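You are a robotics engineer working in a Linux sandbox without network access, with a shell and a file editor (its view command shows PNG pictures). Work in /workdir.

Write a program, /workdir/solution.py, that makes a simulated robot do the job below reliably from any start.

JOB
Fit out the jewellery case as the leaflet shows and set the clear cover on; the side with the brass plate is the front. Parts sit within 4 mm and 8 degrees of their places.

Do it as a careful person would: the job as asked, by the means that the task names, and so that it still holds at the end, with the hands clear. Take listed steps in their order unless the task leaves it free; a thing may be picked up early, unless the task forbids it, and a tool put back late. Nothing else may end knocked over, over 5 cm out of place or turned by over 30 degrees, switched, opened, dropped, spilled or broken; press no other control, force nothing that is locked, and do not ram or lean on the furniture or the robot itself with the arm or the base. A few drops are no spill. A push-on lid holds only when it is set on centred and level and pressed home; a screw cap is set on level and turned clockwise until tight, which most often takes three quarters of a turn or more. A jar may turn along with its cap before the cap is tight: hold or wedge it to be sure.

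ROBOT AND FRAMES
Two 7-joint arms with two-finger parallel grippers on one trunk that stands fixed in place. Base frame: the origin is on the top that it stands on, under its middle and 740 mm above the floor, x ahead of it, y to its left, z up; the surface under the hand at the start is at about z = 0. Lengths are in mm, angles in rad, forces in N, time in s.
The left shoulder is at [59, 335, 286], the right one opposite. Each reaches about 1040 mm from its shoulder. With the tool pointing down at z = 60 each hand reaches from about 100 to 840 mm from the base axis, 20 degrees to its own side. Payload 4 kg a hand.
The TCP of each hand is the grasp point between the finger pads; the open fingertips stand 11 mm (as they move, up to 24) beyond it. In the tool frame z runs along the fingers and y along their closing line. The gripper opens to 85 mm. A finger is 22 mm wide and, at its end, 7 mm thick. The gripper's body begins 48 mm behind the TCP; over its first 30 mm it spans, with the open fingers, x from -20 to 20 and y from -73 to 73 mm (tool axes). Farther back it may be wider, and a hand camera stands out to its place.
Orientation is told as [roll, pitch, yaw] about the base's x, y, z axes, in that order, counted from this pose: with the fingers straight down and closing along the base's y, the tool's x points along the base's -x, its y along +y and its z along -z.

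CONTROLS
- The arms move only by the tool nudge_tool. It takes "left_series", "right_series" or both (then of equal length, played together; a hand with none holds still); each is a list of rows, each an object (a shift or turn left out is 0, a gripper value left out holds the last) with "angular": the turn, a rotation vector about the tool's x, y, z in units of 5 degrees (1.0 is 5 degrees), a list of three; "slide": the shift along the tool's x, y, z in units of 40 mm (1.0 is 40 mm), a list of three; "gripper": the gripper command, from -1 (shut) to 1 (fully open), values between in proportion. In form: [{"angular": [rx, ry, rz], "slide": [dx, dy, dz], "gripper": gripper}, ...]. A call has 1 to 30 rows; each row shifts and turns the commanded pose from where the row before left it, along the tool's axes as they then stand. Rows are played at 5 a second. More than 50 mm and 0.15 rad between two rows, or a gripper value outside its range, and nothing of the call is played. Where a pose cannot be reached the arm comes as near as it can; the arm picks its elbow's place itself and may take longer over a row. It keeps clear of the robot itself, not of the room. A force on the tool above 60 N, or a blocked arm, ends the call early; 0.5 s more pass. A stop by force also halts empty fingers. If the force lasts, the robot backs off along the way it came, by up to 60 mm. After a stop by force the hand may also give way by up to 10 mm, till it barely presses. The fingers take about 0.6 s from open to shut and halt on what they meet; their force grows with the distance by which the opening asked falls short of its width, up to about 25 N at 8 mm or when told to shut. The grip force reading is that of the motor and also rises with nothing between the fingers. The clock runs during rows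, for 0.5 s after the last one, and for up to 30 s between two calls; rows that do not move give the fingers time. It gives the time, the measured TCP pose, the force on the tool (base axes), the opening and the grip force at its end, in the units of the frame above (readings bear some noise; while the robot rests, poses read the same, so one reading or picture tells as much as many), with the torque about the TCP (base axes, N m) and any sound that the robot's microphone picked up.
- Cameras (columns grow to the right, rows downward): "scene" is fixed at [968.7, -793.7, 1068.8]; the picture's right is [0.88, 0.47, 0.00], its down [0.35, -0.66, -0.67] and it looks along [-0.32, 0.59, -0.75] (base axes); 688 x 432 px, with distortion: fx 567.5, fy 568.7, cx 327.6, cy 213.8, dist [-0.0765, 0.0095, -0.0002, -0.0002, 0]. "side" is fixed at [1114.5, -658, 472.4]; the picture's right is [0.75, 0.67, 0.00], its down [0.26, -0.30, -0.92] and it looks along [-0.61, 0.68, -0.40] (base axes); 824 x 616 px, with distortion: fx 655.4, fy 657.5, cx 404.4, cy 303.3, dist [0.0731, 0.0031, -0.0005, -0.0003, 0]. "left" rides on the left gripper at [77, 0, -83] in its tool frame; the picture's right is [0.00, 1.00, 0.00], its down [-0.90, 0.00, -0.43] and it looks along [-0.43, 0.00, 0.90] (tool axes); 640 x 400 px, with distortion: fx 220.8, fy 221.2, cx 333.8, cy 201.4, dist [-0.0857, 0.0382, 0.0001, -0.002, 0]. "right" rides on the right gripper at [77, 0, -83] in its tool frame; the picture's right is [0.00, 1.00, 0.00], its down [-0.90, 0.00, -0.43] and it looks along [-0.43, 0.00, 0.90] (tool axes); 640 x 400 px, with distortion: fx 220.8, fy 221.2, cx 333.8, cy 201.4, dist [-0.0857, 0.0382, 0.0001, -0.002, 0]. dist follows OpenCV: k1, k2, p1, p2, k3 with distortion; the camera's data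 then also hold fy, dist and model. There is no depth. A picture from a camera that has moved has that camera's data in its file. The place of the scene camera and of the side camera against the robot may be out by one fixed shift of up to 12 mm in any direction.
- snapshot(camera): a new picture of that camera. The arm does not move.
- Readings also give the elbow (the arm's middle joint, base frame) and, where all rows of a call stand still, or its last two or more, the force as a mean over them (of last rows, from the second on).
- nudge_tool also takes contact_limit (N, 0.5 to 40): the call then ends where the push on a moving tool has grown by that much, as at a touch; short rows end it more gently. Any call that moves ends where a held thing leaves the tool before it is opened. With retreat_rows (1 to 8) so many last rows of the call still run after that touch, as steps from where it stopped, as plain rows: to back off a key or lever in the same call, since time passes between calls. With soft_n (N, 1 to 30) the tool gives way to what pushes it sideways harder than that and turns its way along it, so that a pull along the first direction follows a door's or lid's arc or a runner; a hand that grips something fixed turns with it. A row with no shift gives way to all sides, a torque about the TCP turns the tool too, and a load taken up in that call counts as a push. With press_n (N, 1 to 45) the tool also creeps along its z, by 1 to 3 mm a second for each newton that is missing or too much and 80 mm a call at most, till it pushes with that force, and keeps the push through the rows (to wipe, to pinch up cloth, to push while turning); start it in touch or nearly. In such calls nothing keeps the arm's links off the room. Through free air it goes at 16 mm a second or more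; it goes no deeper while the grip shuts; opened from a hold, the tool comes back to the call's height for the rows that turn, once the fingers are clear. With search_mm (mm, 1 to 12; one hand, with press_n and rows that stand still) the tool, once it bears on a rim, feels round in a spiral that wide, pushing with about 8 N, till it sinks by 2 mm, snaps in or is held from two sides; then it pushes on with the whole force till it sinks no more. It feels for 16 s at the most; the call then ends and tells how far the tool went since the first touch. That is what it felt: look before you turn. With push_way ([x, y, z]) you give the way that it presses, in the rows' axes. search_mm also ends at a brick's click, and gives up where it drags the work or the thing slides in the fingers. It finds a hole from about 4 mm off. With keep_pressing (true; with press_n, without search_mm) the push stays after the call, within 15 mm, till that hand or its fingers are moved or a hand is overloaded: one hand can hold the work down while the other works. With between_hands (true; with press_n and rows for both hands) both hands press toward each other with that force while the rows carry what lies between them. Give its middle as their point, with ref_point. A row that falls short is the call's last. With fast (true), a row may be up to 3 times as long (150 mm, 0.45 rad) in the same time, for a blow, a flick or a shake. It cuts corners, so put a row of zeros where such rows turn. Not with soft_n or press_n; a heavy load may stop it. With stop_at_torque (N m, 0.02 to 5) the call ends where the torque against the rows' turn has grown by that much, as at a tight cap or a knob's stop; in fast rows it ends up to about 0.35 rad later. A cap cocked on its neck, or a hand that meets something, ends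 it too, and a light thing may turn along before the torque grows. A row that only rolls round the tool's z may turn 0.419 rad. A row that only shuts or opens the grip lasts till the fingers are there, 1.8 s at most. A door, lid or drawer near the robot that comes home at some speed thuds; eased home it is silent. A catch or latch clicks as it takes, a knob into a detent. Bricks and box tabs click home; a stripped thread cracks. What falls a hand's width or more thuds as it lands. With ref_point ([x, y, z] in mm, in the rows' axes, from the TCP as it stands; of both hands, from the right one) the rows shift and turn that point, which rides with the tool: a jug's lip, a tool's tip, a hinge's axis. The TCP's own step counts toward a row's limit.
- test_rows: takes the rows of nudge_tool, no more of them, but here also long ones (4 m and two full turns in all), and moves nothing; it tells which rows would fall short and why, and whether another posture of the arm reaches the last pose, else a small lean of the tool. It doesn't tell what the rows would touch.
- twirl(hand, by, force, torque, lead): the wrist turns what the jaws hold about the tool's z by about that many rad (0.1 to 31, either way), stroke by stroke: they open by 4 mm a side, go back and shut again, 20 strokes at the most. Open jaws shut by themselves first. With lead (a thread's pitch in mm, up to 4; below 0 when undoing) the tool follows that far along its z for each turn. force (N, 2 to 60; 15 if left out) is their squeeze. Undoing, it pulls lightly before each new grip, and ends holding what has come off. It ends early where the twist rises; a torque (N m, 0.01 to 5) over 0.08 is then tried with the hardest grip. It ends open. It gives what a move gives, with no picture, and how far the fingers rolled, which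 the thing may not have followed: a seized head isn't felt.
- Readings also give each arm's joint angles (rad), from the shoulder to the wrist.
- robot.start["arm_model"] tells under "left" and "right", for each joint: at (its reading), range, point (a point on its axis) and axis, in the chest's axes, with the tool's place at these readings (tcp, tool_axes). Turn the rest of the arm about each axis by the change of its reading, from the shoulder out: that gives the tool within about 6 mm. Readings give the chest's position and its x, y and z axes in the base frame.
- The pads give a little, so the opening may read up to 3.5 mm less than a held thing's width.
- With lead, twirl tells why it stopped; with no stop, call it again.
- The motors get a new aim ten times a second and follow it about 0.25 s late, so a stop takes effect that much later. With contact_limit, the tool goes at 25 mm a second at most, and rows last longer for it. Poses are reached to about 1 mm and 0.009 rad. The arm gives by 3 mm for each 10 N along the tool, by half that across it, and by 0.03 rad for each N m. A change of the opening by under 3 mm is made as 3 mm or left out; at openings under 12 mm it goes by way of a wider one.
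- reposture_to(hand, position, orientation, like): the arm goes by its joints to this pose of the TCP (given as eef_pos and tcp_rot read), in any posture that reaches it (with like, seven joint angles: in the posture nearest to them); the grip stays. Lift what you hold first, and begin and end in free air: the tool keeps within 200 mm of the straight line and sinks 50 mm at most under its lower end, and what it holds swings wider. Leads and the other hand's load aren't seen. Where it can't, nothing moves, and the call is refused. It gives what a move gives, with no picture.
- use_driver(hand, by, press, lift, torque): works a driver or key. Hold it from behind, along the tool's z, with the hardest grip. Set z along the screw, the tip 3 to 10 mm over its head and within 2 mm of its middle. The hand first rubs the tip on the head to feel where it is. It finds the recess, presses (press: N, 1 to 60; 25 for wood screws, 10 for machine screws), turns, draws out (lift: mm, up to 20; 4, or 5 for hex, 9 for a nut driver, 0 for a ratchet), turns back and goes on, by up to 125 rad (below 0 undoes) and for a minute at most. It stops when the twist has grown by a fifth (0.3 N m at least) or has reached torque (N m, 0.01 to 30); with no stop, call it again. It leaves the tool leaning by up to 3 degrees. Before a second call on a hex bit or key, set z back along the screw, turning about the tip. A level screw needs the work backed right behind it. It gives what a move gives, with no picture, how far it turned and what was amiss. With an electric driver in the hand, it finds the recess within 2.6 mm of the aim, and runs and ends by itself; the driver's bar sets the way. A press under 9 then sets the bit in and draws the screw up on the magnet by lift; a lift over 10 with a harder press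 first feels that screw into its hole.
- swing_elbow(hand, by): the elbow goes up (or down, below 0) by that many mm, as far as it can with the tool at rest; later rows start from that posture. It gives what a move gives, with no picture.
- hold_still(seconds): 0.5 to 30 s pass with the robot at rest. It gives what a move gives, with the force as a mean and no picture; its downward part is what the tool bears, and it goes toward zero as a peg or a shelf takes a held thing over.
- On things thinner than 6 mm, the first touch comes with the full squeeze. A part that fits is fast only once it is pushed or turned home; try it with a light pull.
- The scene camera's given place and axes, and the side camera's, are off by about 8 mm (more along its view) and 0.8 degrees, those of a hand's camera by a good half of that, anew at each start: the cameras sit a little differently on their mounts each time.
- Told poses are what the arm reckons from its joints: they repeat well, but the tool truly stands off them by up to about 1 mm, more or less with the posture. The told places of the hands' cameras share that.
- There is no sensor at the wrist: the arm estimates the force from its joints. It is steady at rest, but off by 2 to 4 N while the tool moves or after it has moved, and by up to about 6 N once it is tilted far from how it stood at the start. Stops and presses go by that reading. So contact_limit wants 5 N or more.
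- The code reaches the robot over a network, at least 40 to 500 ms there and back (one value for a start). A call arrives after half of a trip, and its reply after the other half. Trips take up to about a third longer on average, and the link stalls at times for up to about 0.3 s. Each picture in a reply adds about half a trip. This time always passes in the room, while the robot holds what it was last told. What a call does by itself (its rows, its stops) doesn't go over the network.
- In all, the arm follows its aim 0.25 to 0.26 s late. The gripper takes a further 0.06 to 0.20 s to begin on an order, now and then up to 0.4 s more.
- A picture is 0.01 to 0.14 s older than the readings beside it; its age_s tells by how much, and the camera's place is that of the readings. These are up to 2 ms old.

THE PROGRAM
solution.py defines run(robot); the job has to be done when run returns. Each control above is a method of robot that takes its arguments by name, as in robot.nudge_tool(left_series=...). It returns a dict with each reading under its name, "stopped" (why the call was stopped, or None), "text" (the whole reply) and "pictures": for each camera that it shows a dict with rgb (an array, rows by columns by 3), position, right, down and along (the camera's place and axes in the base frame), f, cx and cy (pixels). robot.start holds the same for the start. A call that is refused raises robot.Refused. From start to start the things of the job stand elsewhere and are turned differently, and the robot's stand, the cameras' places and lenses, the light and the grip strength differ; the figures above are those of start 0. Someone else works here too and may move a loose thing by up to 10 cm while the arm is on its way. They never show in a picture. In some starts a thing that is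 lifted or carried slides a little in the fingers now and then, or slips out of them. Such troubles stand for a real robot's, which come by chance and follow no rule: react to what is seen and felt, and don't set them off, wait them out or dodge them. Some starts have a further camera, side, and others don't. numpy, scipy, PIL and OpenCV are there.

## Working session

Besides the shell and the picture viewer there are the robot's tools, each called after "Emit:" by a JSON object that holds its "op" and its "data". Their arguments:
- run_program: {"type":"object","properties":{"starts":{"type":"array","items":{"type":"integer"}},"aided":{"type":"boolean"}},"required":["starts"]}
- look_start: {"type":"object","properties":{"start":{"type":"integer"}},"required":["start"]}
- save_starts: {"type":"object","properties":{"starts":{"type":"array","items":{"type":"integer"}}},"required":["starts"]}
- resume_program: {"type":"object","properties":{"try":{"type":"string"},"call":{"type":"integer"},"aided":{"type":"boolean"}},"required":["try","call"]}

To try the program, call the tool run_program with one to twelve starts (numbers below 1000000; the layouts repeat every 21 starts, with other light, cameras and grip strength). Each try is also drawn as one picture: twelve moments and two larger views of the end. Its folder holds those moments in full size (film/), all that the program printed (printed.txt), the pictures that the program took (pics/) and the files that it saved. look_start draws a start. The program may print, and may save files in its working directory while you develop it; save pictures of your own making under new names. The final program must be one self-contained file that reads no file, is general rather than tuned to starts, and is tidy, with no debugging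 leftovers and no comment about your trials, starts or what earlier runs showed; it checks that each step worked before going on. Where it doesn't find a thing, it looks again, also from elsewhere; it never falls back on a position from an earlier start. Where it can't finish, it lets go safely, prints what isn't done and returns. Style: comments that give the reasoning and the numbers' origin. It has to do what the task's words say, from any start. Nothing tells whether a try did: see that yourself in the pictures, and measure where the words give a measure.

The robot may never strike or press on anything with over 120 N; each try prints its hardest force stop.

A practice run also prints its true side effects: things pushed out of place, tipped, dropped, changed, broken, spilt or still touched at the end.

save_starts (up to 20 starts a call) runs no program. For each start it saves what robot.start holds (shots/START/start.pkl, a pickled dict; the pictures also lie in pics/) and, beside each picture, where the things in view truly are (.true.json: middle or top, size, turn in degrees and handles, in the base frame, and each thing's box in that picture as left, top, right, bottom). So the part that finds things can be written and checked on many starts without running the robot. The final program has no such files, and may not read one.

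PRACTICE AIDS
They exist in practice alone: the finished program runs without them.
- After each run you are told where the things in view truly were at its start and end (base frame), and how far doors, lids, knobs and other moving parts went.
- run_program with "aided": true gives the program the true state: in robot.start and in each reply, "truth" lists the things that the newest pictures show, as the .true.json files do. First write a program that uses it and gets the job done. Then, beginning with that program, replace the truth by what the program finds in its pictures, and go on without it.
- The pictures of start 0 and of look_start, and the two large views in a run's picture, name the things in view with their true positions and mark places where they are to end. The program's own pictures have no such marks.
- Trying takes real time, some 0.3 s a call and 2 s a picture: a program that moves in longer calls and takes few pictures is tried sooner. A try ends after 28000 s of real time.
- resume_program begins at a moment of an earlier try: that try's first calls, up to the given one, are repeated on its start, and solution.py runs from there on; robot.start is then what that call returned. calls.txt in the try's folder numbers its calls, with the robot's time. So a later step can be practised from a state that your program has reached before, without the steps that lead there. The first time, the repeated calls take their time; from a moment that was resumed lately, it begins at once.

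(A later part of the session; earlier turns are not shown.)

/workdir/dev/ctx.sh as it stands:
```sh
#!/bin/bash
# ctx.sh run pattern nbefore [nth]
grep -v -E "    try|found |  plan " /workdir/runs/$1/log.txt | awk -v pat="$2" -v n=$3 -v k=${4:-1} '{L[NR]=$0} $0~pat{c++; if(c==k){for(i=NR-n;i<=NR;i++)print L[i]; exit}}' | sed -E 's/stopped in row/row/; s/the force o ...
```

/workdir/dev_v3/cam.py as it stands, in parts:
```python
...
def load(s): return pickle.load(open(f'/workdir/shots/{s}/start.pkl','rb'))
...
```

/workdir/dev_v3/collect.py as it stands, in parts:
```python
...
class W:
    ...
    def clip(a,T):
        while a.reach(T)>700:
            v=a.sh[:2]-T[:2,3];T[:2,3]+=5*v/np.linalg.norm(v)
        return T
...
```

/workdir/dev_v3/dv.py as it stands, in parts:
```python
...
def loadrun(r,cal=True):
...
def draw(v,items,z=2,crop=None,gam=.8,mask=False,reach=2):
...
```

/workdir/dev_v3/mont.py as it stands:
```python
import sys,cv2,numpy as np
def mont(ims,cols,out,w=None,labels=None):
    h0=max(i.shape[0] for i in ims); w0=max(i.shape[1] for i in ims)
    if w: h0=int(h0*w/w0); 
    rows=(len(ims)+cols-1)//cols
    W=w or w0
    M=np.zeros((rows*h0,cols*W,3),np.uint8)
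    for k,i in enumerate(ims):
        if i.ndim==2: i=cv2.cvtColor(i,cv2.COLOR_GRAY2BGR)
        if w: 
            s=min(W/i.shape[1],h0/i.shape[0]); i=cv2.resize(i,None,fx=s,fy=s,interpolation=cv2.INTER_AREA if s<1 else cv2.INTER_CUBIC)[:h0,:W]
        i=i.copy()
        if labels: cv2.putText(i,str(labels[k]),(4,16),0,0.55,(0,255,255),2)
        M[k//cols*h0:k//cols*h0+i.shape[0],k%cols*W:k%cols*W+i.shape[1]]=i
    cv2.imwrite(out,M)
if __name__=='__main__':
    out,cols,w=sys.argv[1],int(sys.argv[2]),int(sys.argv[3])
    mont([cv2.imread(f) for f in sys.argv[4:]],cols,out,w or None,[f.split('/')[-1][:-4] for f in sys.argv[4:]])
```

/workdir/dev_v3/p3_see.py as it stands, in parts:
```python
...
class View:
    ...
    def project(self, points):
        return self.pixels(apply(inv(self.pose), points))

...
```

```bash
cd /workdir; python3 - <<'E'
import pickle,sys,glob,os
for f in sorted(glob.glob('runs/0*/data.pkl')):
    r=f.split('/')[1]
    if not (r[:3] in('009','016','019','015')): continue
    try: d=pickle.load(open(f,'rb'))
    except Exception as e: continue
    seen={}
    for p in d['pics'][:30]:
        for t in (p.get('truth') or []):
            if any(k in t['name'] for k in('basket','rack','board')): seen[t['name']]=(t['centre'][:2],t['yaw'])
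    for t in (d['truth'] or []):
        if any(k in t['name'] for k in('basket','rack','board')): seen[t['name']]=(t['centre'][:2],t['yaw'])
    print(r,int(r.split('start')[1])%21,{k[:7]:v for k,v in sorted(seen.items())})
E
cd dev; cat > t36.py <<'E'
from dv import *
ims=[]
for r in sys.argv[1:]:
    V,eyes,tr=loadrun(r)
    for k in (2,3,6,7): ims.append(draw(V[k],[],z=1))
rows=[np.hstack(ims[i:i+2]) for i in range(0,len(ims),2)]
cv2.imwrite('/workdir/v/a.jpg',np.vstack(rows))
E
python3 t36.py 019_start59
```

```text
009_start1 1 {'divider': ([550.0, 465.0], 90.0)}
009_start10 10 {'divider': ([550.0, 465.0], 90.0)}
009_start12 12 {'cover b': ([550.0, -85.0], 90.0), 'divider': ([548.0, 456.0], 90.0)}
009_start13 13 {'cover b': ([550.0, -85.0], 90.0)}
009_start15 15 {'divider': ([550.0, 465.0], 90.0)}
009_start18 18 {'cover b': ([476.0, -329.0], 90.0), 'divider': ([450.0, 215.0], 90.0)}
009_start19 19 {'cover b': ([550.0, -285.0], 90.0), 'divider': ([550.0, 265.0], 90.0)}
009_start3 3 {'cover b': ([550.0, -85.0], 90.0), 'divider': ([550.0, 465.0], 90.0)}
009_start6 6 {'cover b': ([500.0, -335.0], 90.0), 'divider': ([500.0, 215.0], 90.0)}
009_start7 7 {'cover b': ([550.0, -85.0], 90.0), 'divider': ([550.0, 465.0], 90.0)}
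015_start22 1 {'cover b': ([550.0, -85.0], 90.0), 'divider': ([550.0, 465.0], 90.0), 'orders ': ([365.0, 715.0], 180.0), 'returns': ([365.0, -335.0], 180.0)}
015_start26 5 {'cover b': ([550.0, -85.0], 90.0), 'divider': ([550.0, 465.0], 90.0), 'orders ': ([365.0, 715.0], 180.0), 'returns': ([365.0, -335.0], 180.0)}
015_start28 7 {'cover b': ([550.0, -85.0], 90.0), 'divider': ([550.0, 465.0], 90.0), 'orders ': ([365.0, 715.0], 180.0), 'returns': ([365.0, -335.0], 180.0)}
015_start30 9 {'cover b': ([550.0, -85.0], 90.0), 'divider': ([550.0, 465.0], 90.0), 'orders ': ([365.0, 715.0], -180.0), 'returns': ([365.0, -335.0], 180.0)}
015_start33 12 {'cover b': ([550.0, -85.0], 90.0), 'divider': ([548.0, 456.0], 90.0), 'orders ': ([365.0, 715.0], 180.0), 'returns': ([365.0, -335.0], 180.0)}
015_start40 19 {'cover b': ([550.0, -285.0], 90.0), 'divider': ([550.0, 265.0], 90.0), 'orders ': ([365.0, 515.0], 180.0), 'returns': ([365.0, -535.0], 180.0)}
016_start44 2 {'cover b': ([450.0, -285.0], 90.0), 'divider': ([449.0, 249.0], 89.0), 'orders ': ([265.0, 515.0], -180.0), 'returns': ([265.0, -535.0], 180.0)}
016_start45 3 {'cover b': ([550.0, -85.0], 90.0), 'divider': ([550.0, 465.0], 90.0), 'orders ': ([365.0, 715.0], 180.0), 'returns': ([365.0, -335.0], 180.0)}
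016_start46 4 {'cover b': ([450.0, -285.0], 90.0), 'divider': ([450.0, 265.0], 90.0), 'orders ': ([265.0, 515.0], 180.0), 'returns': ([265.0, -535.0], 180.0)}
016_start48 6 {'cover b': ([500.0, -335.0], 90.0), 'divider': ([500.0, 215.0], 90.0), 'orders ': ([315.0, 465.0], 180.0), 'returns': ([315.0, -585.0], 180.0)}
016_start49 7 {'cover b': ([550.0, -85.0], 90.0), 'divider': ([550.0, 465.0], 90.0), 'orders ': ([365.0, 715.0], 180.0), 'returns': ([365.0, -335.0], 180.0)}
016_start50 8 {'cover b': ([548.0, -276.0], 90.0), 'divider': ([550.0, 265.0], 90.0), 'orders ': ([365.0, 515.0], 180.0), 'returns': ([365.0, -535.0], 180.0)}
016_start51 9 {'cover b': ([550.0, -85.0], 90.0), 'divider': ([550.0, 465.0], 90.0), 'orders ': ([365.0, 715.0], -180.0), 'returns': ([365.0, -335.0], 180.0)}
016_start53 11 {'cover b': ([458.0, -275.0], 91.0), 'divider': ([450.0, 265.0], 90.0), 'orders ': ([265.0, 515.0], 180.0), 'returns': ([265.0, -535.0], 180.0)}
016_start54 12 {'cover b': ([550.0, -85.0], 90.0), 'divider': ([548.0, 456.0], 90.0), 'orders ': ([365.0, 715.0], 180.0), 'returns': ([365.0, -335.0], 180.0)}
016_start56 14 {'cover b': ([450.0, -285.0], 90.0), 'divider': ([450.0, 265.0], 90.0), 'orders ': ([265.0, 515.0], 180.0), 'returns': ([265.0, -535.0], 180.0)}
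016_start59 17 {'cover b': ([550.0, -85.0], 90.0), 'divider': ([550.0, 465.0], 90.0), 'orders ': ([365.0, 715.0], 180.0), 'returns': ([365.0, -335.0], 180.0)}
016_start62 20 {'cover b': ([460.0, -276.0], 89.0), 'divider': ([450.0, 265.0], 90.0), 'orders ': ([265.0, 515.0], -180.0), 'returns': ([265.0, -535.0], 180.0)}
019_start22 1 {'cover b': ([550.0, -85.0], 90.0), 'divider': ([550.0, 465.0], 90.0), 'orders ': ([365.0, 715.0], 180.0), 'returns': ([365.0, -335.0], 180.0)}
019_start26 5 {'cover b': ([550.0, -85.0], 90.0), 'divider': ([550.0, 465.0], 90.0), 'orders ': ([365.0, 715.0], 180.0), 'returns': ([365.0, -335.0], 180.0)}
019_start28 7 {'cover b': ([550.0, -85.0], 90.0), 'divider': ([550.0, 465.0], 90.0), 'orders ': ([365.0, 715.0], 180.0), 'returns': ([365.0, -335.0], 180.0)}
019_start3 3 {'cover b': ([550.0, -85.0], 90.0), 'divider': ([550.0, 465.0], 90.0), 'orders ': ([365.0, 715.0], 180.0), 'returns': ([365.0, -335.0], 180.0)}
019_start33 12 {'cover b': ([550.0, -85.0], 90.0), 'divider': ([548.0, 456.0], 90.0), 'orders ': ([365.0, 715.0], 180.0), 'returns': ([365.0, -335.0], 180.0)}
019_start44 2 {'cover b': ([450.0, -285.0], 90.0), 'divider': ([449.0, 249.0], 89.0), 'orders ': ([265.0, 515.0], -180.0), 'returns': ([265.0, -535.0], 180.0)}
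019_start53 11 {'cover b': ([458.0, -275.0], 91.0), 'divider': ([450.0, 265.0], 90.0), 'orders ': ([265.0, 515.0], 180.0), 'returns': ([265.0, -535.0], 180.0)}
019_start59 17 {'cover b': ([550.0, -85.0], 90.0), 'divider': ([550.0, 465.0], 90.0), 'orders ': ([365.0, 715.0], 180.0), 'returns': ([365.0, -335.0], 180.0)}
```

View /workdir/v/a.jpg

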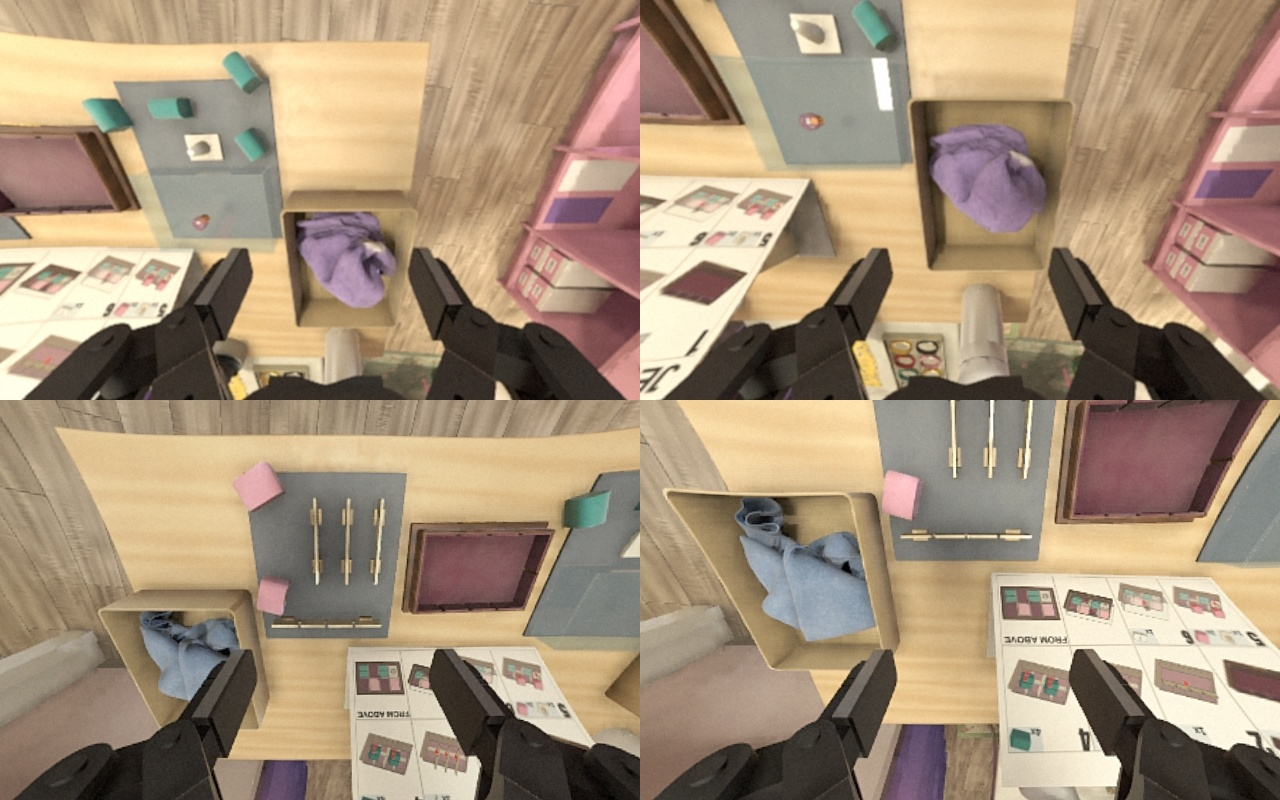

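```bash
cd /workdir; for s in 33 26 3; do echo "== $s"; dev/ctx.sh 019_start$s "does not sit" 22 1 | grep -v "pic s"; done; dev/ctx.sh 019_start26 "did not go in" 18 1
```

```text
== 33
292 690s ==== 6 ring roll
305 720s inspect ring roll <659.7 -117.1 22.7|-0.7 -0.9 0.3> 0.72 was <659.7 -117.1 24.4|0.0 0.0 -0.4> ERR(-0 -1 -2|0 tilt 1/0)
310 731s gripped ring roll 44.80 24.8 <660.0 -106.0 50.4|-179.1 -21.0 -90.1> [ 0. -0.3 4. ]
311 733s in hand 0.99 moved <0.8 -0.7 0.3|-0.0 -0.2 -0.5> ERR(0 -2 -2|-0 tilt 1/1)
315 742s case 0.83 <-0.3 -1.7 0.4|-0.0 0.1 -0.1> ERR(0 -1 1|0 tilt 0/0)
315 742s miss <1.2 1.9 11.8|-0.2 -0.4 0.1> ERR(1 -1 -2|-1 tilt 0/0)
317 747s case 0.91 <0.2 -0.1 -0.0|-0.0 -0.0 -0.0> ERR(1 -1 1|0 tilt 0/0)
317 747s miss <0.2 -0.1 -0.2|0.3 -0.0 0.2> ERR(1 -1 -1|-1 tilt 0/1)
318 758s STOP row 23 (left hand): TOUCH <616.2 184.1 62.4|179.6 -20.4 -76.1> 44.80 [-2.5 0. 4.4] [379. 411.9 547.8]
318 758s inserted, short by -0.79 4.48 [-2.5 0. 4.4] 44.80
331 778s case 0.84 <-0.1 0.3 -0.4|0.2 -0.0 -0.1> ERR(1 -1 0|0 tilt 0/0)
331 778s check 0.58 0.96 <-0.2 0.8 -0.0|0.0 -0.0 -0.4> ERR(-0 -2 -0|-1 tilt 0/0)
331 778s TROUBLE the ring roll does not sit in its place
== 26
326 805s ==== 6 ring roll
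339 823s inspect ring roll <475.3 472.4 25.0|4.2 -0.3 59.4> 0.67 was <475.9 470.8 24.3|-0.2 -0.1 59.7> ERR(-1 1 -0|-1 tilt 4/0)
339 825s again <475.3 472.4 25.0|4.2 -0.3 59.5> 0.67 ERR(-1 1 -0|-1 tilt 4/0)
344 835s gripped ring roll 45.20 34.6 <476.6 471.8 44.4|-179.7 3.9 -30.4> [ 1.1 -0.2 -1.6]
345 837s in hand 0.78 moved <0.8 -0.5 0.0|0.0 0.0 0.1> ERR(0 1 -0|-0 tilt 4/0)
349 844s case 0.80 <2.0 -0.2 0.4|-0.1 0.1 0.2> ERR(-0 1 0|-0 tilt 0/0)
349 844s miss <-2.1 -0.3 11.6|0.1 -0.1 -0.4> ERR(-0 1 0|0 tilt 0/4)
351 846s case 0.75 <0.1 -0.1 0.2|-0.0 0.0 -0.0> ERR(-0 1 0|-0 tilt 0/0)
351 846s miss <-0.1 0.1 -0.1|0.3 0.2 0.4> ERR(-1 1 -0|0 tilt 0/4)
352 853s STOP row 21 (left hand): TOUCH <596.8 273.4 59.9|180.0 0.1 5.5> 45.20 [-1.4 -0.4 -0.5] [365. 325.1 574.9]
352 853s inserted, short by -1.47 10.90 [-1.4 -0.4 -0.5] 45.20
365 867s case 0.87 <0.1 0.0 -0.4|0.1 -0.0 -0.2> ERR(-0 1 0|-0 tilt 0/0)
365 867s check 0.43 0.88 <0.8 0.1 0.0|-0.0 0.0 0.6> ERR(5 2 -0|0 tilt 0/0)
365 867s TROUBLE the ring roll does not sit in its place
== 3
338 840s ==== 6 ring roll
350 857s inspect ring roll <680.4 -48.8 24.4|0.0 0.0 82.4> 0.59 was <681.2 -47.9 24.4|-0.0 -0.0 83.7> ERR(-1 -1 -1|-1 tilt 0/0)
350 859s again <679.9 -48.5 25.5|-1.9 0.6 82.9> 0.63 ERR(-1 -1 0|-0 tilt 2/0)
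355 867s gripped ring roll 44.90 32.9 <679.0 -48.2 44.3|179.5 -1.7 -7.2> [1.5 1.1 1. ]
356 869s in hand 0.80 moved <-0.3 1.0 0.0|0.0 -0.0 0.1> ERR(-1 -1 0|-0 tilt 2/0)
360 875s case 0.86 <-1.0 -1.2 -0.8|0.1 0.0 -0.0> ERR(-0 1 -1|0 tilt 0/0)
360 875s miss <-1.3 -2.4 13.8|-0.1 0.1 -0.2> ERR(-1 -1 2|0 tilt 0/2)
362 879s case 0.88 <0.5 0.3 -0.2|-0.0 -0.0 -0.0> ERR(0 0 -1|0 tilt 0/0)
362 879s miss <0.3 0.7 0.1|-0.2 0.0 0.5> ERR(-2 -1 2|1 tilt 0/2)
363 885s STOP row 19 (right hand): TOUCH <503.1 96.8 59.9|-179.8 0.5 6.0> 44.90 [ 1.2 -0.7 3.7] [256. -31.9 510. ]
363 885s inserted, short by 0.18 10.90 [ 1.2 -0.7 3.7] 44.90
378 905s case 0.85 <-0.3 -0.0 1.1|-0.0 -0.1 0.0> ERR(0 1 0|0 tilt 0/0)
378 905s check 0.44 0.76 <0.7 -0.2 0.0|0.0 -0.0 -2.2> ERR(-5 -0 0|-2 tilt 0/0)
378 905s TROUBLE the ring roll does not sit in its place
434 1018s STOP row 16 (right hand): TOUCH <642.4 -16.7 46.8|180.0 -9.8 29.5> 30.40 [-1. 1.4 1.8] [ 348. -133.9 522.2]
436 1022s ==== 6 ring roll
451 1051s inspect ring roll <646.2 -13.2 24.4|0.0 -0.0 29.9> 0.75 was <646.9 -15.6 26.3|-0.1 0.2 30.3> ERR(0 1 -1|-0 tilt 0/0)
451 1051s pic s075 view 102
451 1051s pic s076 view 103
451 1051s pic s077 view 104
455 1057s gripped ring roll 45.20 34.4 <646.9 -12.7 42.6|-179.8 0.0 -59.9> [-0.6 0.9 -1.9]
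456 1059s in hand 0.84 moved <-1.1 0.7 -0.0|-0.0 -0.0 0.1> ERR(-1 1 -1|-0 tilt 0/0)
456 1059s pic s078 view 105
460 1067s case 0.76 <0.2 -0.5 0.4|-0.1 0.2 0.1> ERR(-0 1 0|-0 tilt 0/0)
460 1067s pic s079 view 106
460 1067s miss <-0.1 -0.4 12.7|0.2 -0.5 -0.2> ERR(-1 -1 0|0 tilt 0/1)
462 1070s case 0.79 <-0.0 0.1 0.3|0.0 -0.0 0.0> ERR(-0 1 0|-0 tilt 0/0)
462 1070s pic s080 view 107
462 1070s miss <-0.3 -0.6 2.3|0.2 0.2 -0.2> ERR(-1 -1 0|0 tilt 0/0)
463 1073s STOP row 5 (left hand): TOUCH <599.2 275.0 85.4|180.0 -0.3 5.6> 45.20 [-2.2 0.5 0.2] [353. 322.1 586.9]
463 1073s inserted, short by 25.31 10.90 [-2.2 0.5 0.2] 45.20
464 1074s pic s081 view 108
465 1076s TROUBLE the ring roll did not go in
```

```bash
cd /workdir; for s in 33 26 3; do grep -A5 -B1 -m1 -E "check 0.(58|43|44) " runs/019_start$s/log.txt | grep "pic s" ; done; grep -n -A14 "^365 .*TROUBLE" runs/019_start26/log.txt | cut -c1-170 | grep -v try; grep -E "check" runs/019_start{33,3,26}/log.txt | cut -c1-140
```

```text
331 778s     pic s061 view 78
331 778s     pic s062 view 79
331 778s     pic s063 view 80
365 867s     pic s065 view 82
365 867s     pic s066 view 83
365 867s     pic s067 view 84
378 905s     pic s065 view 88
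378 905s     pic s066 view 89
378 905s     pic s067 view 90
232:365 867s TROUBLE the ring roll does not sit in its place
233-395 913s   find case [0.82 0.82 0.22 0.31 0.21] <0.2 0.1 0.1|-0.1 -0.0 -0.0> ERR(-0 1 0|-0 tilt 0/0)
234-405 931s   case 0.90 <-0.3 0.2 -0.4|0.1 -0.2 -0.0> ERR(-1 1 -0|-0 tilt 0/0)
235-405 931s   check 0.48 0.81 <0.7 1.0 -0.0|-0.0 -0.0 -3.0> ERR(4 1 -0|-4 tilt 0/0)
236-405 931s     pic s068 view 93
237-405 931s     pic s069 view 94
238-405 931s     pic s070 view 95
runs/019_start33/log.txt:113 254s   check 0.91 0.93 <0.8 -0.1 -0.0|0.0 0.0 0.2> ERR(1 -1 1|-1 tilt 0/0)
runs/019_start33/log.txt:147 316s   check 0.88 0.97 <0.3 -0.0 -0.0|0.0 0.0 -0.1> ERR(-0 -1 0|0 tilt 0/0)
runs/019_start33/log.txt:182 404s   check 0.95 1.00 <0.3 0.1 -0.0|-0.0 0.0 0.1> ERR(0 -1 0|0 tilt 0/0)
runs/019_start33/log.txt:217 494s   check 0.94 0.99 <0.1 -0.4 0.0|0.0 0.0 -0.0> ERR(0 -1 0|0 tilt 0/0)
runs/019_start33/log.txt:254 600s   check 0.82 0.88 <0.7 0.7 0.0|-0.0 0.0 0.4> ERR(-0 -0 -0|1 tilt 0/0)
runs/019_start33/log.txt:292 690s   check 0.81 0.95 <-0.1 0.1 -0.0|0.0 -0.0 0.7> ERR(-0 -1 -0|0 tilt 0/0)
runs/019_start33/log.txt:331 778s   check 0.58 0.96 <-0.2 0.8 -0.0|0.0 -0.0 -0.4> ERR(-0 -2 -0|-1 tilt 0/0)
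runs/019_start33/log.txt:369 852s   check 0.74 0.89 <-0.4 -0.1 -0.0|-0.0 0.0 0.3> ERR(0 -2 -0|-0 tilt 0/0)
runs/019_start33/log.txt:479 1093s   check 0.82 0.90 <-0.5 -0.9 -0.0|0.0 -0.0 0.9> ERR(-0 -1 -0|-1 tilt 0/0)
runs/019_start33/log.txt:518 1160s   check 0.78 0.81 <0.5 0.8 0.0|-0.0 -0.0 1.3> ERR(-1 0 -0|-0 tilt 0/0)
runs/019_start33/log.txt:556 1253s   check 0.89 0.93 <1.3 0.1 0.0|0.0 -0.0 -0.1> ERR(0 -1 -1|-0 tilt 0/0)
runs/019_start33/log.txt:590 1326s   check 0.91 0.87 <1.2 -0.4 -0.0|0.0 0.0 -0.1> ERR(0 -1 -1|-0 tilt 0/0)
runs/019_start33/log.txt:628 1408s   check 0.98 <0.2 0.5 -0.2|-0.0 -0.0 0.0> ERR(1 -1 0|-0 tilt 0/0)
runs/019_start3/log.txt:109 259s   check 0.92 0.89 <0.6 0.3 -0.0|0.0 0.0 0.0> ERR(-0 -1 0|0 tilt 0/0)
runs/019_start3/log.txt:191 511s   check 0.93 0.95 <-0.3 -0.1 -0.0|-0.0 0.0 0.0> ERR(0 -0 0|0 tilt 0/0)
runs/019_start3/log.txt:225 599s   check 0.97 0.93 <0.5 -0.0 -0.0|0.0 0.0 -0.3> ERR(1 -1 0|-0 tilt 0/0)
runs/019_start3/log.txt:259 682s   check 0.93 0.97 <0.5 0.0 -0.0|0.0 -0.0 -0.3> ERR(1 -1 1|0 tilt 0/0)
runs/019_start3/log.txt:298 769s   check 0.73 0.95 <-1.1 -0.8 -0.0|-0.0 -0.0 -0.2> ERR(-1 -1 -0|0 tilt 0/0)
runs/019_start3/log.txt:338 840s   check 0.84 0.95 <-0.1 0.3 -0.0|0.0 -0.0 -0.5> ERR(-0 -1 -0|-0 tilt 0/0)
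runs/019_start3/log.txt:378 905s   check 0.44 0.76 <0.7 -0.2 0.0|0.0 -0.0 -2.2> ERR(-5 -0 0|-2 tilt 0/0)
runs/019_start3/log.txt:415 977s   check 0.60 0.83 <-1.4 0.7 -0.0|-0.0 -0.0 1.3> ERR(-4 0 -0|2 tilt 0/0)
runs/019_start3/log.txt:453 1056s   check 0.89 0.95 <0.3 -0.7 0.0|-0.0 -0.0 -0.6> ERR(-0 -1 -0|-0 tilt 0/0)
runs/019_start3/log.txt:563 1312s   check 0.79 0.97 <1.0 -0.6 -0.0|-0.0 0.0 -0.5> ERR(-0 -0 -0|-0 tilt 0/0)
runs/019_start3/log.txt:601 1388s   check 0.80 0.77 <0.2 -1.1 0.0|0.0 -0.0 -0.8> ERR(1 -0 -0|0 tilt 0/0)
runs/019_start3/log.txt:635 1465s   check 0.83 0.77 <-1.2 -0.2 -0.0|-0.0 0.0 -0.0> ERR(1 -1 -0|-0 tilt 0/0)
runs/019_start3/log.txt:669 1526s   check 0.91 0.78 <-1.3 0.7 -0.0|0.0 0.0 0.1> ERR(1 -1 -0|0 tilt 0/0)
runs/019_start3/log.txt:706 1598s   check 1.00 <-0.9 -1.3 -1.2|-0.0 -0.1 -0.0> ERR(1 -0 -1|-0 tilt 0/0)
runs/019_start26/log.txt:108 256s   check 0.84 0.90 <0.1 -0.2 -0.0|-0.0 0.0 0.0> ERR(0 1 0|-0 tilt 0/0)
runs/019_start26/log.txt:145 353s   check 0.94 0.96 <0.2 0.0 -0.0|-0.0 -0.0 0.2> ERR(-0 1 0|-0 tilt 0/0)
runs/019_start26/log.txt:179 443s   check 0.95 0.95 <0.3 0.1 -0.0|0.0 -0.0 0.1> ERR(-0 1 0|-0 tilt 0/0)
runs/019_start26/log.txt:213 524s   check 0.94 0.93 <0.2 -0.4 -0.0|-0.0 0.0 -0.0> ERR(-0 1 0|-0 tilt 0/0)
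runs/019_start26/log.txt:251 625s   check 0.83 0.91 <0.6 1.4 -0.0|0.0 -0.0 -0.8> ERR(-1 1 -0|-0 tilt 0/0)
runs/019_start26/log.txt:293 723s   check 0.75 0.94 <1.2 1.2 -0.0|0.0 0.0 0.5> ERR(0 -1 -1|-0 tilt 0/0)
runs/019_start26/log.txt:365 867s   check 0.43 0.88 <0.8 0.1 0.0|-0.0 0.0 0.6> ERR(5 2 -0|0 tilt 0/0)
runs/019_start26/log.txt:405 931s   check 0.48 0.81 <0.7 1.0 -0.0|-0.0 -0.0 -3.0> ERR(4 1 -0|-4 tilt 0/0)
runs/019_start26/log.txt:515 1158s   check 0.48 0.81 <0.6 1.1 -0.0|-0.0 -0.0 -2.7> ERR(4 1 -0|-3 tilt 0/0)
runs/019_start26/log.txt:552 1278s   check 0.87 0.90 <1.2 0.8 -0.0|0.0 0.0 0.3> ERR(-0 1 -0|1 tilt 0/0)
runs/019_start26/log.txt:590 1374s   check 0.84 0.93 <0.7 1.4 0.0|0.0 0.0 -0.5> ERR(-0 1 -0|-1 tilt 0/0)
runs/019_start26/log.txt:628 1453s   check 0.82 0.73 <-1.2 1.2 0.0|-0.0 0.0 -0.2> ERR(-0 2 -0|1 tilt 0/0)
runs/019_start26/log.txt:749 1720s   check 0.92 0.89 <1.1 -0.6 -0.0|-0.0 -0.0 -0.2> ERR(0 1 -1|-0 tilt 0/0)
runs/019_start26/log.txt:784 1773s   check 0.85 0.89 <0.6 -0.7 -0.0|0.0 -0.0 -2.0> ERR(0 2 -1|-0 tilt 0/0)
runs/019_start26/log.txt:821 1839s   check 1.00 <0.4 -0.8 -0.6|0.0 -0.0 -0.1> ERR(0 1 -0|-0 tilt 0/0)
```

```bash
cd /workdir/dev; cat > t37.py <<'E'
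from dv import *
# crops of views: run view view ...
ims=[]
for a in sys.argv[1:]:
    r,ks=a.split(':');V,eyes,tr=loadrun(r)
    for k in ks.split(','):
        v=V[int(k)];d=pickle.load(open(f'/workdir/runs/{r}/data.pkl','rb'))
        c=[t for t in d['pics'][int(k)]['truth'] if t['name']=='jewellery case'][0]
        q=v.project(np.array(c['centre'],float));x0=int(np.clip(q[0]-160,0,320));y0=int(np.clip(q[1]-110,0,180))
        im=(255*(v.rgb/255)**.7)[:,:,::-1].astype(np.uint8)[y0:y0+220,x0:x0+320]
        ims.append(cv2.resize(im,None,fx=1.5,fy=1.5,interpolation=cv2.INTER_CUBIC))
while len(ims)%3: ims.append(0*ims[0])
cv2.imwrite('/workdir/v/a.jpg',np.vstack([np.hstack(ims[i:i+3]) for i in range(0,len(ims),3)]))
E
python3 t37.py 019_start33:78,79,80 019_start26:82,83,84 019_start3:88,89,90
```

```text
(no output)
```

View /workdir/v/a.jpg

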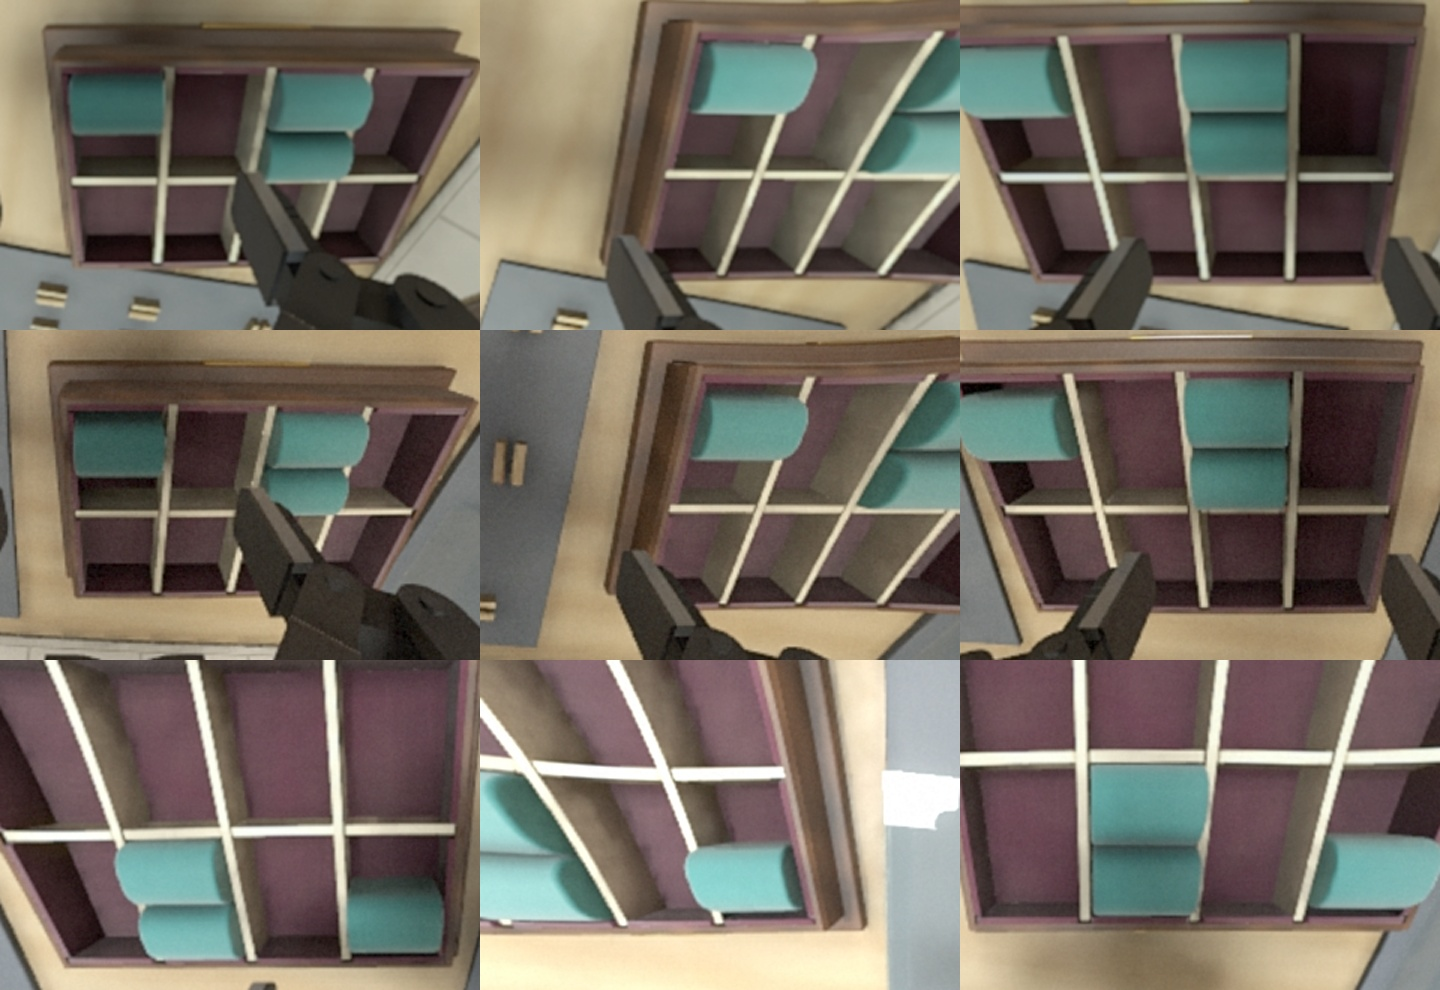

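```bash
cd /workdir; sed -n 238,275p runs/019_start26/log.txt | grep -v "pic s" | cut -c1-200; echo; grep -c "does not sit" runs/01[567]*/log.txt | grep -v ":0"; grep "does not sit" runs/01[567]*/log.txt
```

```text
405 935s     try cover True 0.52 <482.3 -85.6 5.1|0.0 0.0 90.0> 1.00
405 935s     try cover True 0.39 <537.6 185.6 6.8|0.0 -0.0 110.2> 0.58
405 935s     try cover True 0.42 <528.7 228.2 6.6|0.0 0.0 39.3> 0.47
405 935s     try cover True 0.33 <669.6 531.8 3.2|0.0 -0.0 50.9> 0.41
405 935s     try cover True 0.39 <521.5 253.4 13.6|-0.0 0.0 106.9> 0.37
405 935s     try cover True 0.37 <531.8 544.6 5.2|0.0 0.0 131.6> 0.16
405 936s     try ring roll True 0.89 <708.7 -201.6 22.6|4.1 9.5 36.9> 0.86
405 936s     try ring roll True 0.63 <592.3 274.0 30.7|-0.0 0.0 97.4> 0.81
405 944s     try ring roll False 0.80 <592.3 273.9 30.7|0.0 -0.0 -82.5> 0.82
405 944s     try ring roll False 0.71 <592.3 273.7 30.7|0.0 -0.0 -82.8> 0.77
405 944s     try ring roll False 0.33 <708.6 -201.7 22.6|-4.0 -10.0 -143.3> 0.87
405 944s     try ring roll False 0.10 <708.7 -201.7 22.3|4.0 9.4 36.9> 0.86
405 946s     try ring cone True 0.56 <594.8 -85.9 6.0|0.0 -0.0 0.1> 0.87
405 946s     try ring cone True 0.17 <771.4 -311.8 23.4|-10.7 -10.0 -97.0> 0.24
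405 946s     try ring cone True 0.12 <780.5 -245.2 0.0|-0.0 0.0 -92.2> 0.23
405 946s     try ring cone True 0.10 <778.0 -418.0 0.0|-0.0 0.0 -85.2> 0.23
405 946s     try ring cone True 0.10 <669.7 405.9 0.0|0.0 0.0 90.3> 0.06
405 946s     try ring cone True 0.13 <593.7 270.9 7.7|-0.7 -10.0 5.3> 0.00
405 949s     try watch pillow True 0.93 <676.5 555.7 24.4|-0.0 -0.0 134.0> 0.93
405 949s     try watch pillow True 0.87 <528.7 555.9 24.4|-0.0 -0.0 137.5> 0.84
405 949s     try watch pillow True 0.46 <527.7 107.0 30.7|-0.0 -0.0 95.0> 0.00
405 949s     try watch pillow True 0.45 <596.9 115.6 9.5|6.7 -4.1 93.2> 0.00
405 949s     try watch pillow True 0.45 <512.5 264.9 30.7|-0.0 0.0 95.8> 0.00
405 949s     try watch pillow True 0.33 <588.5 222.4 14.5|-0.6 0.2 95.4> 0.00
405 949s     try watch pillow True 0.28 <521.7 165.6 36.3|-0.6 7.7 95.9> 0.00
405 949s found cover <482.3 -85.6 5.1|0.0 0.0 90.0> ERR(0 -1 -1|-0 tilt 0/0)
405 949s found ring roll <708.7 -201.6 22.6|4.1 9.5 36.9> ERR(1 -2 -0|-0 tilt 10/12)
405 949s found ring cone <594.8 -85.9 6.0|0.0 -0.0 0.1> ERR(-0 -1 -1|0 tilt 0/0)
405 949s found watch pillow <676.5 555.7 24.4|-0.0 -0.0 134.0> ERR(-1 2 -1|-0 tilt 0/0)
405 949s found watch pillow <528.7 555.9 24.4|-0.0 -0.0 137.5> ERR(-0 2 -1|1 tilt 0/0)
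405 949s ==== 6 ring roll
417 980s inspect ring roll <708.6 -201.3 24.7|5.7 10.0 36.5> 0.78 was <708.7 -201.6 22.6|4.1 9.5 36.9> ERR(1 -1 2|-0 tilt 11/12)
424 992s spots [[476. 472.] [648. -16.] [ 648. -156.] [490. 438.] [610. -10.] [ 608. -164.] [ 658. -108.] [496. 382.] [658. -72.] [444. 456.] [446. 492.] [478. 508.]]
424 992s   plan 26.63 [[right <708.6 -201.3 24.7|5.7 10.0 36.5> <709.8 -202.9 45.1|-174.4 0.0 35.6>] [right <648.0 -16.0 24.4|0.0 0.0 30.0> <644.9 -17.8 44.6|180.0 -10.0 30.0>] [left <648.0 -16.0 24.4

runs/015_start28/log.txt:1
runs/015_start30/log.txt:1
runs/016_start49/log.txt:2
runs/016_start54/log.txt:2
runs/015_start28/log.txt:260 715s TROUBLE the ring roll does not sit in its place
runs/015_start30/log.txt:213 621s TROUBLE the ring roll does not sit in its place
runs/016_start49/log.txt:    raise Trouble(f"the {shape.name} does not sit in its place")
runs/016_start49/log.txt:<run_path>.Trouble: the long divider does not sit in its place
runs/016_start54/log.txt:    raise Trouble(f"the {shape.name} does not sit in its place")
runs/016_start54/log.txt:<run_path>.Trouble: the long divider does not sit in its place
```

```bash
cd /workdir; dev/ctx.sh 019_start44 "does not sit" 18 1 ; echo ...; sed -n '322,445p' runs/019_start44/log.txt | grep -v -E "pic s|    try" | cut -c1-180
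```

```text
472 1055s case 0.74 <0.0 -0.5 -0.8|-0.0 0.0 0.1> ERR(-1 1 -1|0 tilt 0/0)
472 1055s pic s095 view 112
472 1055s miss <-0.5 -0.1 13.6|0.1 -0.3 -0.4> ERR(-0 2 1|0 tilt 0/0)
474 1058s case 0.78 <0.0 0.2 0.4|0.0 0.0 -0.1> ERR(-1 1 -1|0 tilt 0/0)
474 1058s pic s096 view 113
474 1058s miss <0.9 0.5 -0.1|0.1 0.4 0.3> ERR(0 2 1|1 tilt 0/1)
475 1063s STOP row 18 (left hand): TOUCH <510.1 -30.6 73.3|180.0 9.9 -88.6> 37.70 [-2.1 1.9 1.9] [354.8 147.1 523.9]
475 1063s inserted, short by 11.70 12.48 [-2.1 1.9 1.9] 37.70
477 1099s searched, short by -5.80 12.48 [ 3.5 -2.7 4.9] []
479 1109s not there <-2.3 3.8 2.4|-0.2 0.2 -0.0> <501.4 -30.7 87.9|179.8 9.8 -88.4> [ 0.6 0.9 -0.4 1.2 0.4 1.2 0.5] [0.65 1.21 -0.74]
491 1139s case 0.24 <5.9 -0.9 2.6|0.0 0.0 -0.8> ERR(6 19 2|-0 tilt 0/0)
491 1139s case 0.27 <12.9 5.2 0.2|0.0 -0.1 -0.6> ERR(-1 13 -0|-0 tilt 0/0)
491 1139s pic s097 view 114
491 1139s pic s098 view 115
491 1139s pic s099 view 116
491 1139s pic s100 view 114
491 1139s pic s101 view 115
491 1139s pic s102 view 116
491 1139s TROUBLE the watch pillow does not sit in its place
...
521 1214s   find case [0.73 0.76 0.31 0.28 0.25] <11.8 17.9 0.2|0.0 -0.1 -0.5> ERR(1 -0 -0|-0 tilt 0/0)
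532 1242s   case 0.75 <0.2 0.2 0.3|0.1 0.0 -0.0> ERR(0 -0 0|-0 tilt 0/0)
532 1242s   check 0.39 0.82 <-0.1 0.3 -0.0|0.0 0.0 4.0> ERR(-5 -0 -20|4 tilt 0/65)
532 1259s found cover <383.7 -284.4 5.2|0.1 0.1 90.0> ERR(2 1 -1|-0 tilt 0/0)
532 1259s found watch pillow <504.6 -43.8 50.3|42.7 54.0 0.0> ERR(1 0 -1|-1 tilt 64/65)
532 1259s ==== 10 watch pillow
542 1292s inspect watch pillow <504.6 -44.0 51.2|45.5 53.2 2.0> 0.78 was <504.6 -43.8 50.3|42.7 54.0 0.0> ERR(1 -0 0|1 tilt 65/65)
549 1307s spots [[ 532. -338.] [ 532. -302.] [ 532. -266.] [ 532. -230.] [376. 256.] [406. 322.] [494. 322.] [388. 222.] [392. 288.] [554. 324.] [ 556. -364.] [ 508. -204.]]
549 1308s   drag watch pillow [-50.   -1.7   0. ] 0.0 <490.5 -44.3 97.6|180.0 0.0 -43.0>
557 1329s STOP stopped in row 13 (left hand): the force on the tool changed by as much as was asked <491.7 -45.1 97.1|179.9 -0.1 -43.1> 0.00 [-1.9  0.8  0.9] [344.  186.  560.9]
559 1337s TROUBLE there was no room to grip the watch pillow
591 1417s   find case [0.75 0.73 0.24 0.31 0.26] <0.8 -1.2 -1.1|-0.1 -0.0 0.1> ERR(-0 1 -1|-0 tilt 0/0)
604 1447s   case 0.75 <-0.8 1.3 1.4|0.0 0.0 -0.0> ERR(0 -0 0|-0 tilt 0/0)
604 1448s   check 0.50 0.77 <0.0 1.9 -0.0|-0.0 0.0 2.3> ERR(-6 -3 -20|2 tilt 0/60)
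604 1467s found cover <383.2 -284.7 4.6|0.1 -0.0 90.2> ERR(1 0 -1|0 tilt 0/0)
604 1467s found watch pillow <504.2 -41.7 48.4|42.1 50.1 1.8> ERR(0 1 -3|1 tilt 62/60)
604 1467s ==== 10 watch pillow
614 1493s inspect watch pillow <505.0 -42.8 50.8|41.5 49.6 1.6> 0.68 was <504.2 -41.7 48.4|42.1 50.1 1.8> ERR(1 0 -0|1 tilt 61/60)
614 1499s   again <505.0 -42.8 50.8|41.5 49.6 1.6> 0.68 ERR(1 0 -0|1 tilt 61/60)
621 1510s spots [[ 532. -338.] [ 532. -302.] [ 532. -266.] [ 532. -230.] [376. 256.] [406. 322.] [492. 322.] [388. 222.] [392. 288.] [544. 326.] [ 508. -204.] [ 556. -204.]]
621 1510s   drag watch pillow [-1.4 50.   0. ] 0.0 <503.0 -26.7 104.1|180.0 0.0 -43.4>
629 1528s STOP stopped in row 12 (left hand): the force on the tool changed by as much as was asked <503.6 -26.5 106.6|179.9 0.0 -43.4> 0.00 [-0.4  0.3  1.1] [355.  210.  560.9]
631 1536s TROUBLE there was no room to grip the watch pillow
662 1599s   find case [0.77 0.76 0.21 0.22 0.23] <-0.1 -0.5 -0.5|0.0 0.0 -0.1> ERR(1 1 -0|-0 tilt 0/0)
675 1627s   case 0.76 <0.2 0.5 0.6|0.0 -0.0 0.0> ERR(0 1 0|-0 tilt 0/0)
675 1627s   check 0.54 0.32 <-1.7 1.8 -0.0|0.0 -0.0 -0.7> ERR(9 -26 -24|43 tilt 0/0)
675 1636s found cover <383.2 -285.2 4.8|0.1 0.0 90.0> ERR(1 -0 -1|-0 tilt 0/0)
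675 1636s found watch pillow <491.3 -19.1 54.7|0.0 -0.0 137.5> ERR(0 1 -0|0 tilt 0/0)
675 1636s ==== 10 watch pillow
675 1636s   plan 10.43 
685 1658s inspect watch pillow <491.7 -19.5 54.7|-0.0 -0.0 136.9> 0.78 was <491.3 -19.1 54.7|0.0 -0.0 137.5> ERR(1 1 -0|-0 tilt 0/0)
685 1658s   plan 10.42 
689 1667s gripped watch pillow 37.70 24.9 <492.3 -19.6 73.8|-179.7 0.1 47.2> [-0.8  0.4  3.8]
690 1669s   in hand 0.69 moved <-0.3 0.5 -0.0|0.0 -0.0 -0.0> ERR(0 -0 1|-0 tilt 0/0)
694 1676s   case 0.92 <0.0 -0.5 -0.0|-0.1 0.0 0.0> ERR(0 0 0|-0 tilt 0/0)
694 1676s   miss <-0.0 0.6 13.0|0.1 0.2 0.1> ERR(0 -1 0|-0 tilt 0/0)
696 1680s   case 0.91 <-0.0 0.1 0.0|-0.0 -0.0 0.0> ERR(0 -0 0|-0 tilt 0/0)
696 1680s   miss <-0.3 0.3 -0.4|0.1 0.2 0.1> ERR(-0 -0 0|-0 tilt 0/0)
697 1687s STOP stopped in row 26 (right hand): the force on the tool changed by as much as was asked <497.4 -43.2 58.9|-179.4 0.1 90.9> 37.70 [-1.4  0.5  2.5] [ 373.9 -260.   557.2
697 1687s   inserted, short by -2.09 10.90 [-1.4  0.5  2.5] 37.70
710 1704s   case 0.78 <-4.4 -0.2 0.0|0.2 -0.0 0.5> ERR(1 0 0|0 tilt 0/0)
710 1704s   check 0.85 0.80 <1.2 0.1 -0.0|0.0 0.0 -0.0> ERR(1 0 0|0 tilt 0/0)
710 1704s ==== 11 cover
710 1704s   plan 10.43 
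721 1719s inspect cover <383.0 -284.8 5.8|0.1 0.1 90.2> 1.00 was <383.2 -285.2 4.8|0.1 0.0 90.0> ERR(1 0 -0|0 tilt 0/0)
721 1719s   plan 10.44 
725 1724s gripped cover 22.10 25.8 <382.8 -284.3 91.6|180.0 -0.2 0.5> [-0.4 -0.4  2.9]
726 1725s   in hand 0.86 moved <0.3 0.5 -0.0|0.0 -0.0 0.1> ERR(1 1 -0|0 tilt 0/0)
730 1732s TROUBLE nudge_tool was refused: row 1 steps farther than a row can; nothing moved
734 1741s STOP stopped in row 15 (right hand): the force on the tool changed by as much as was asked <383.9 -284.4 91.8|180.0 -0.2 0.4> 22.10 [-2.   1.2 -1.6] [ 230.  -340.   670.8
764 1797s   find case [0.82 0.82 0.33 0.39 0.34] <0.2 -0.0 -0.5|-0.1 0.0 -0.1> ERR(1 0 -0|0 tilt 0/0)
776 1826s   case 0.86 <-0.2 0.2 0.3|0.1 -0.1 0.0> ERR(1 0 0|0 tilt 0/0)
776 1826s   check 0.04 <1.3 0.4 -1.7|-0.0 0.0 -0.1> ERR(143 275 5|-89 tilt 0/0)
```

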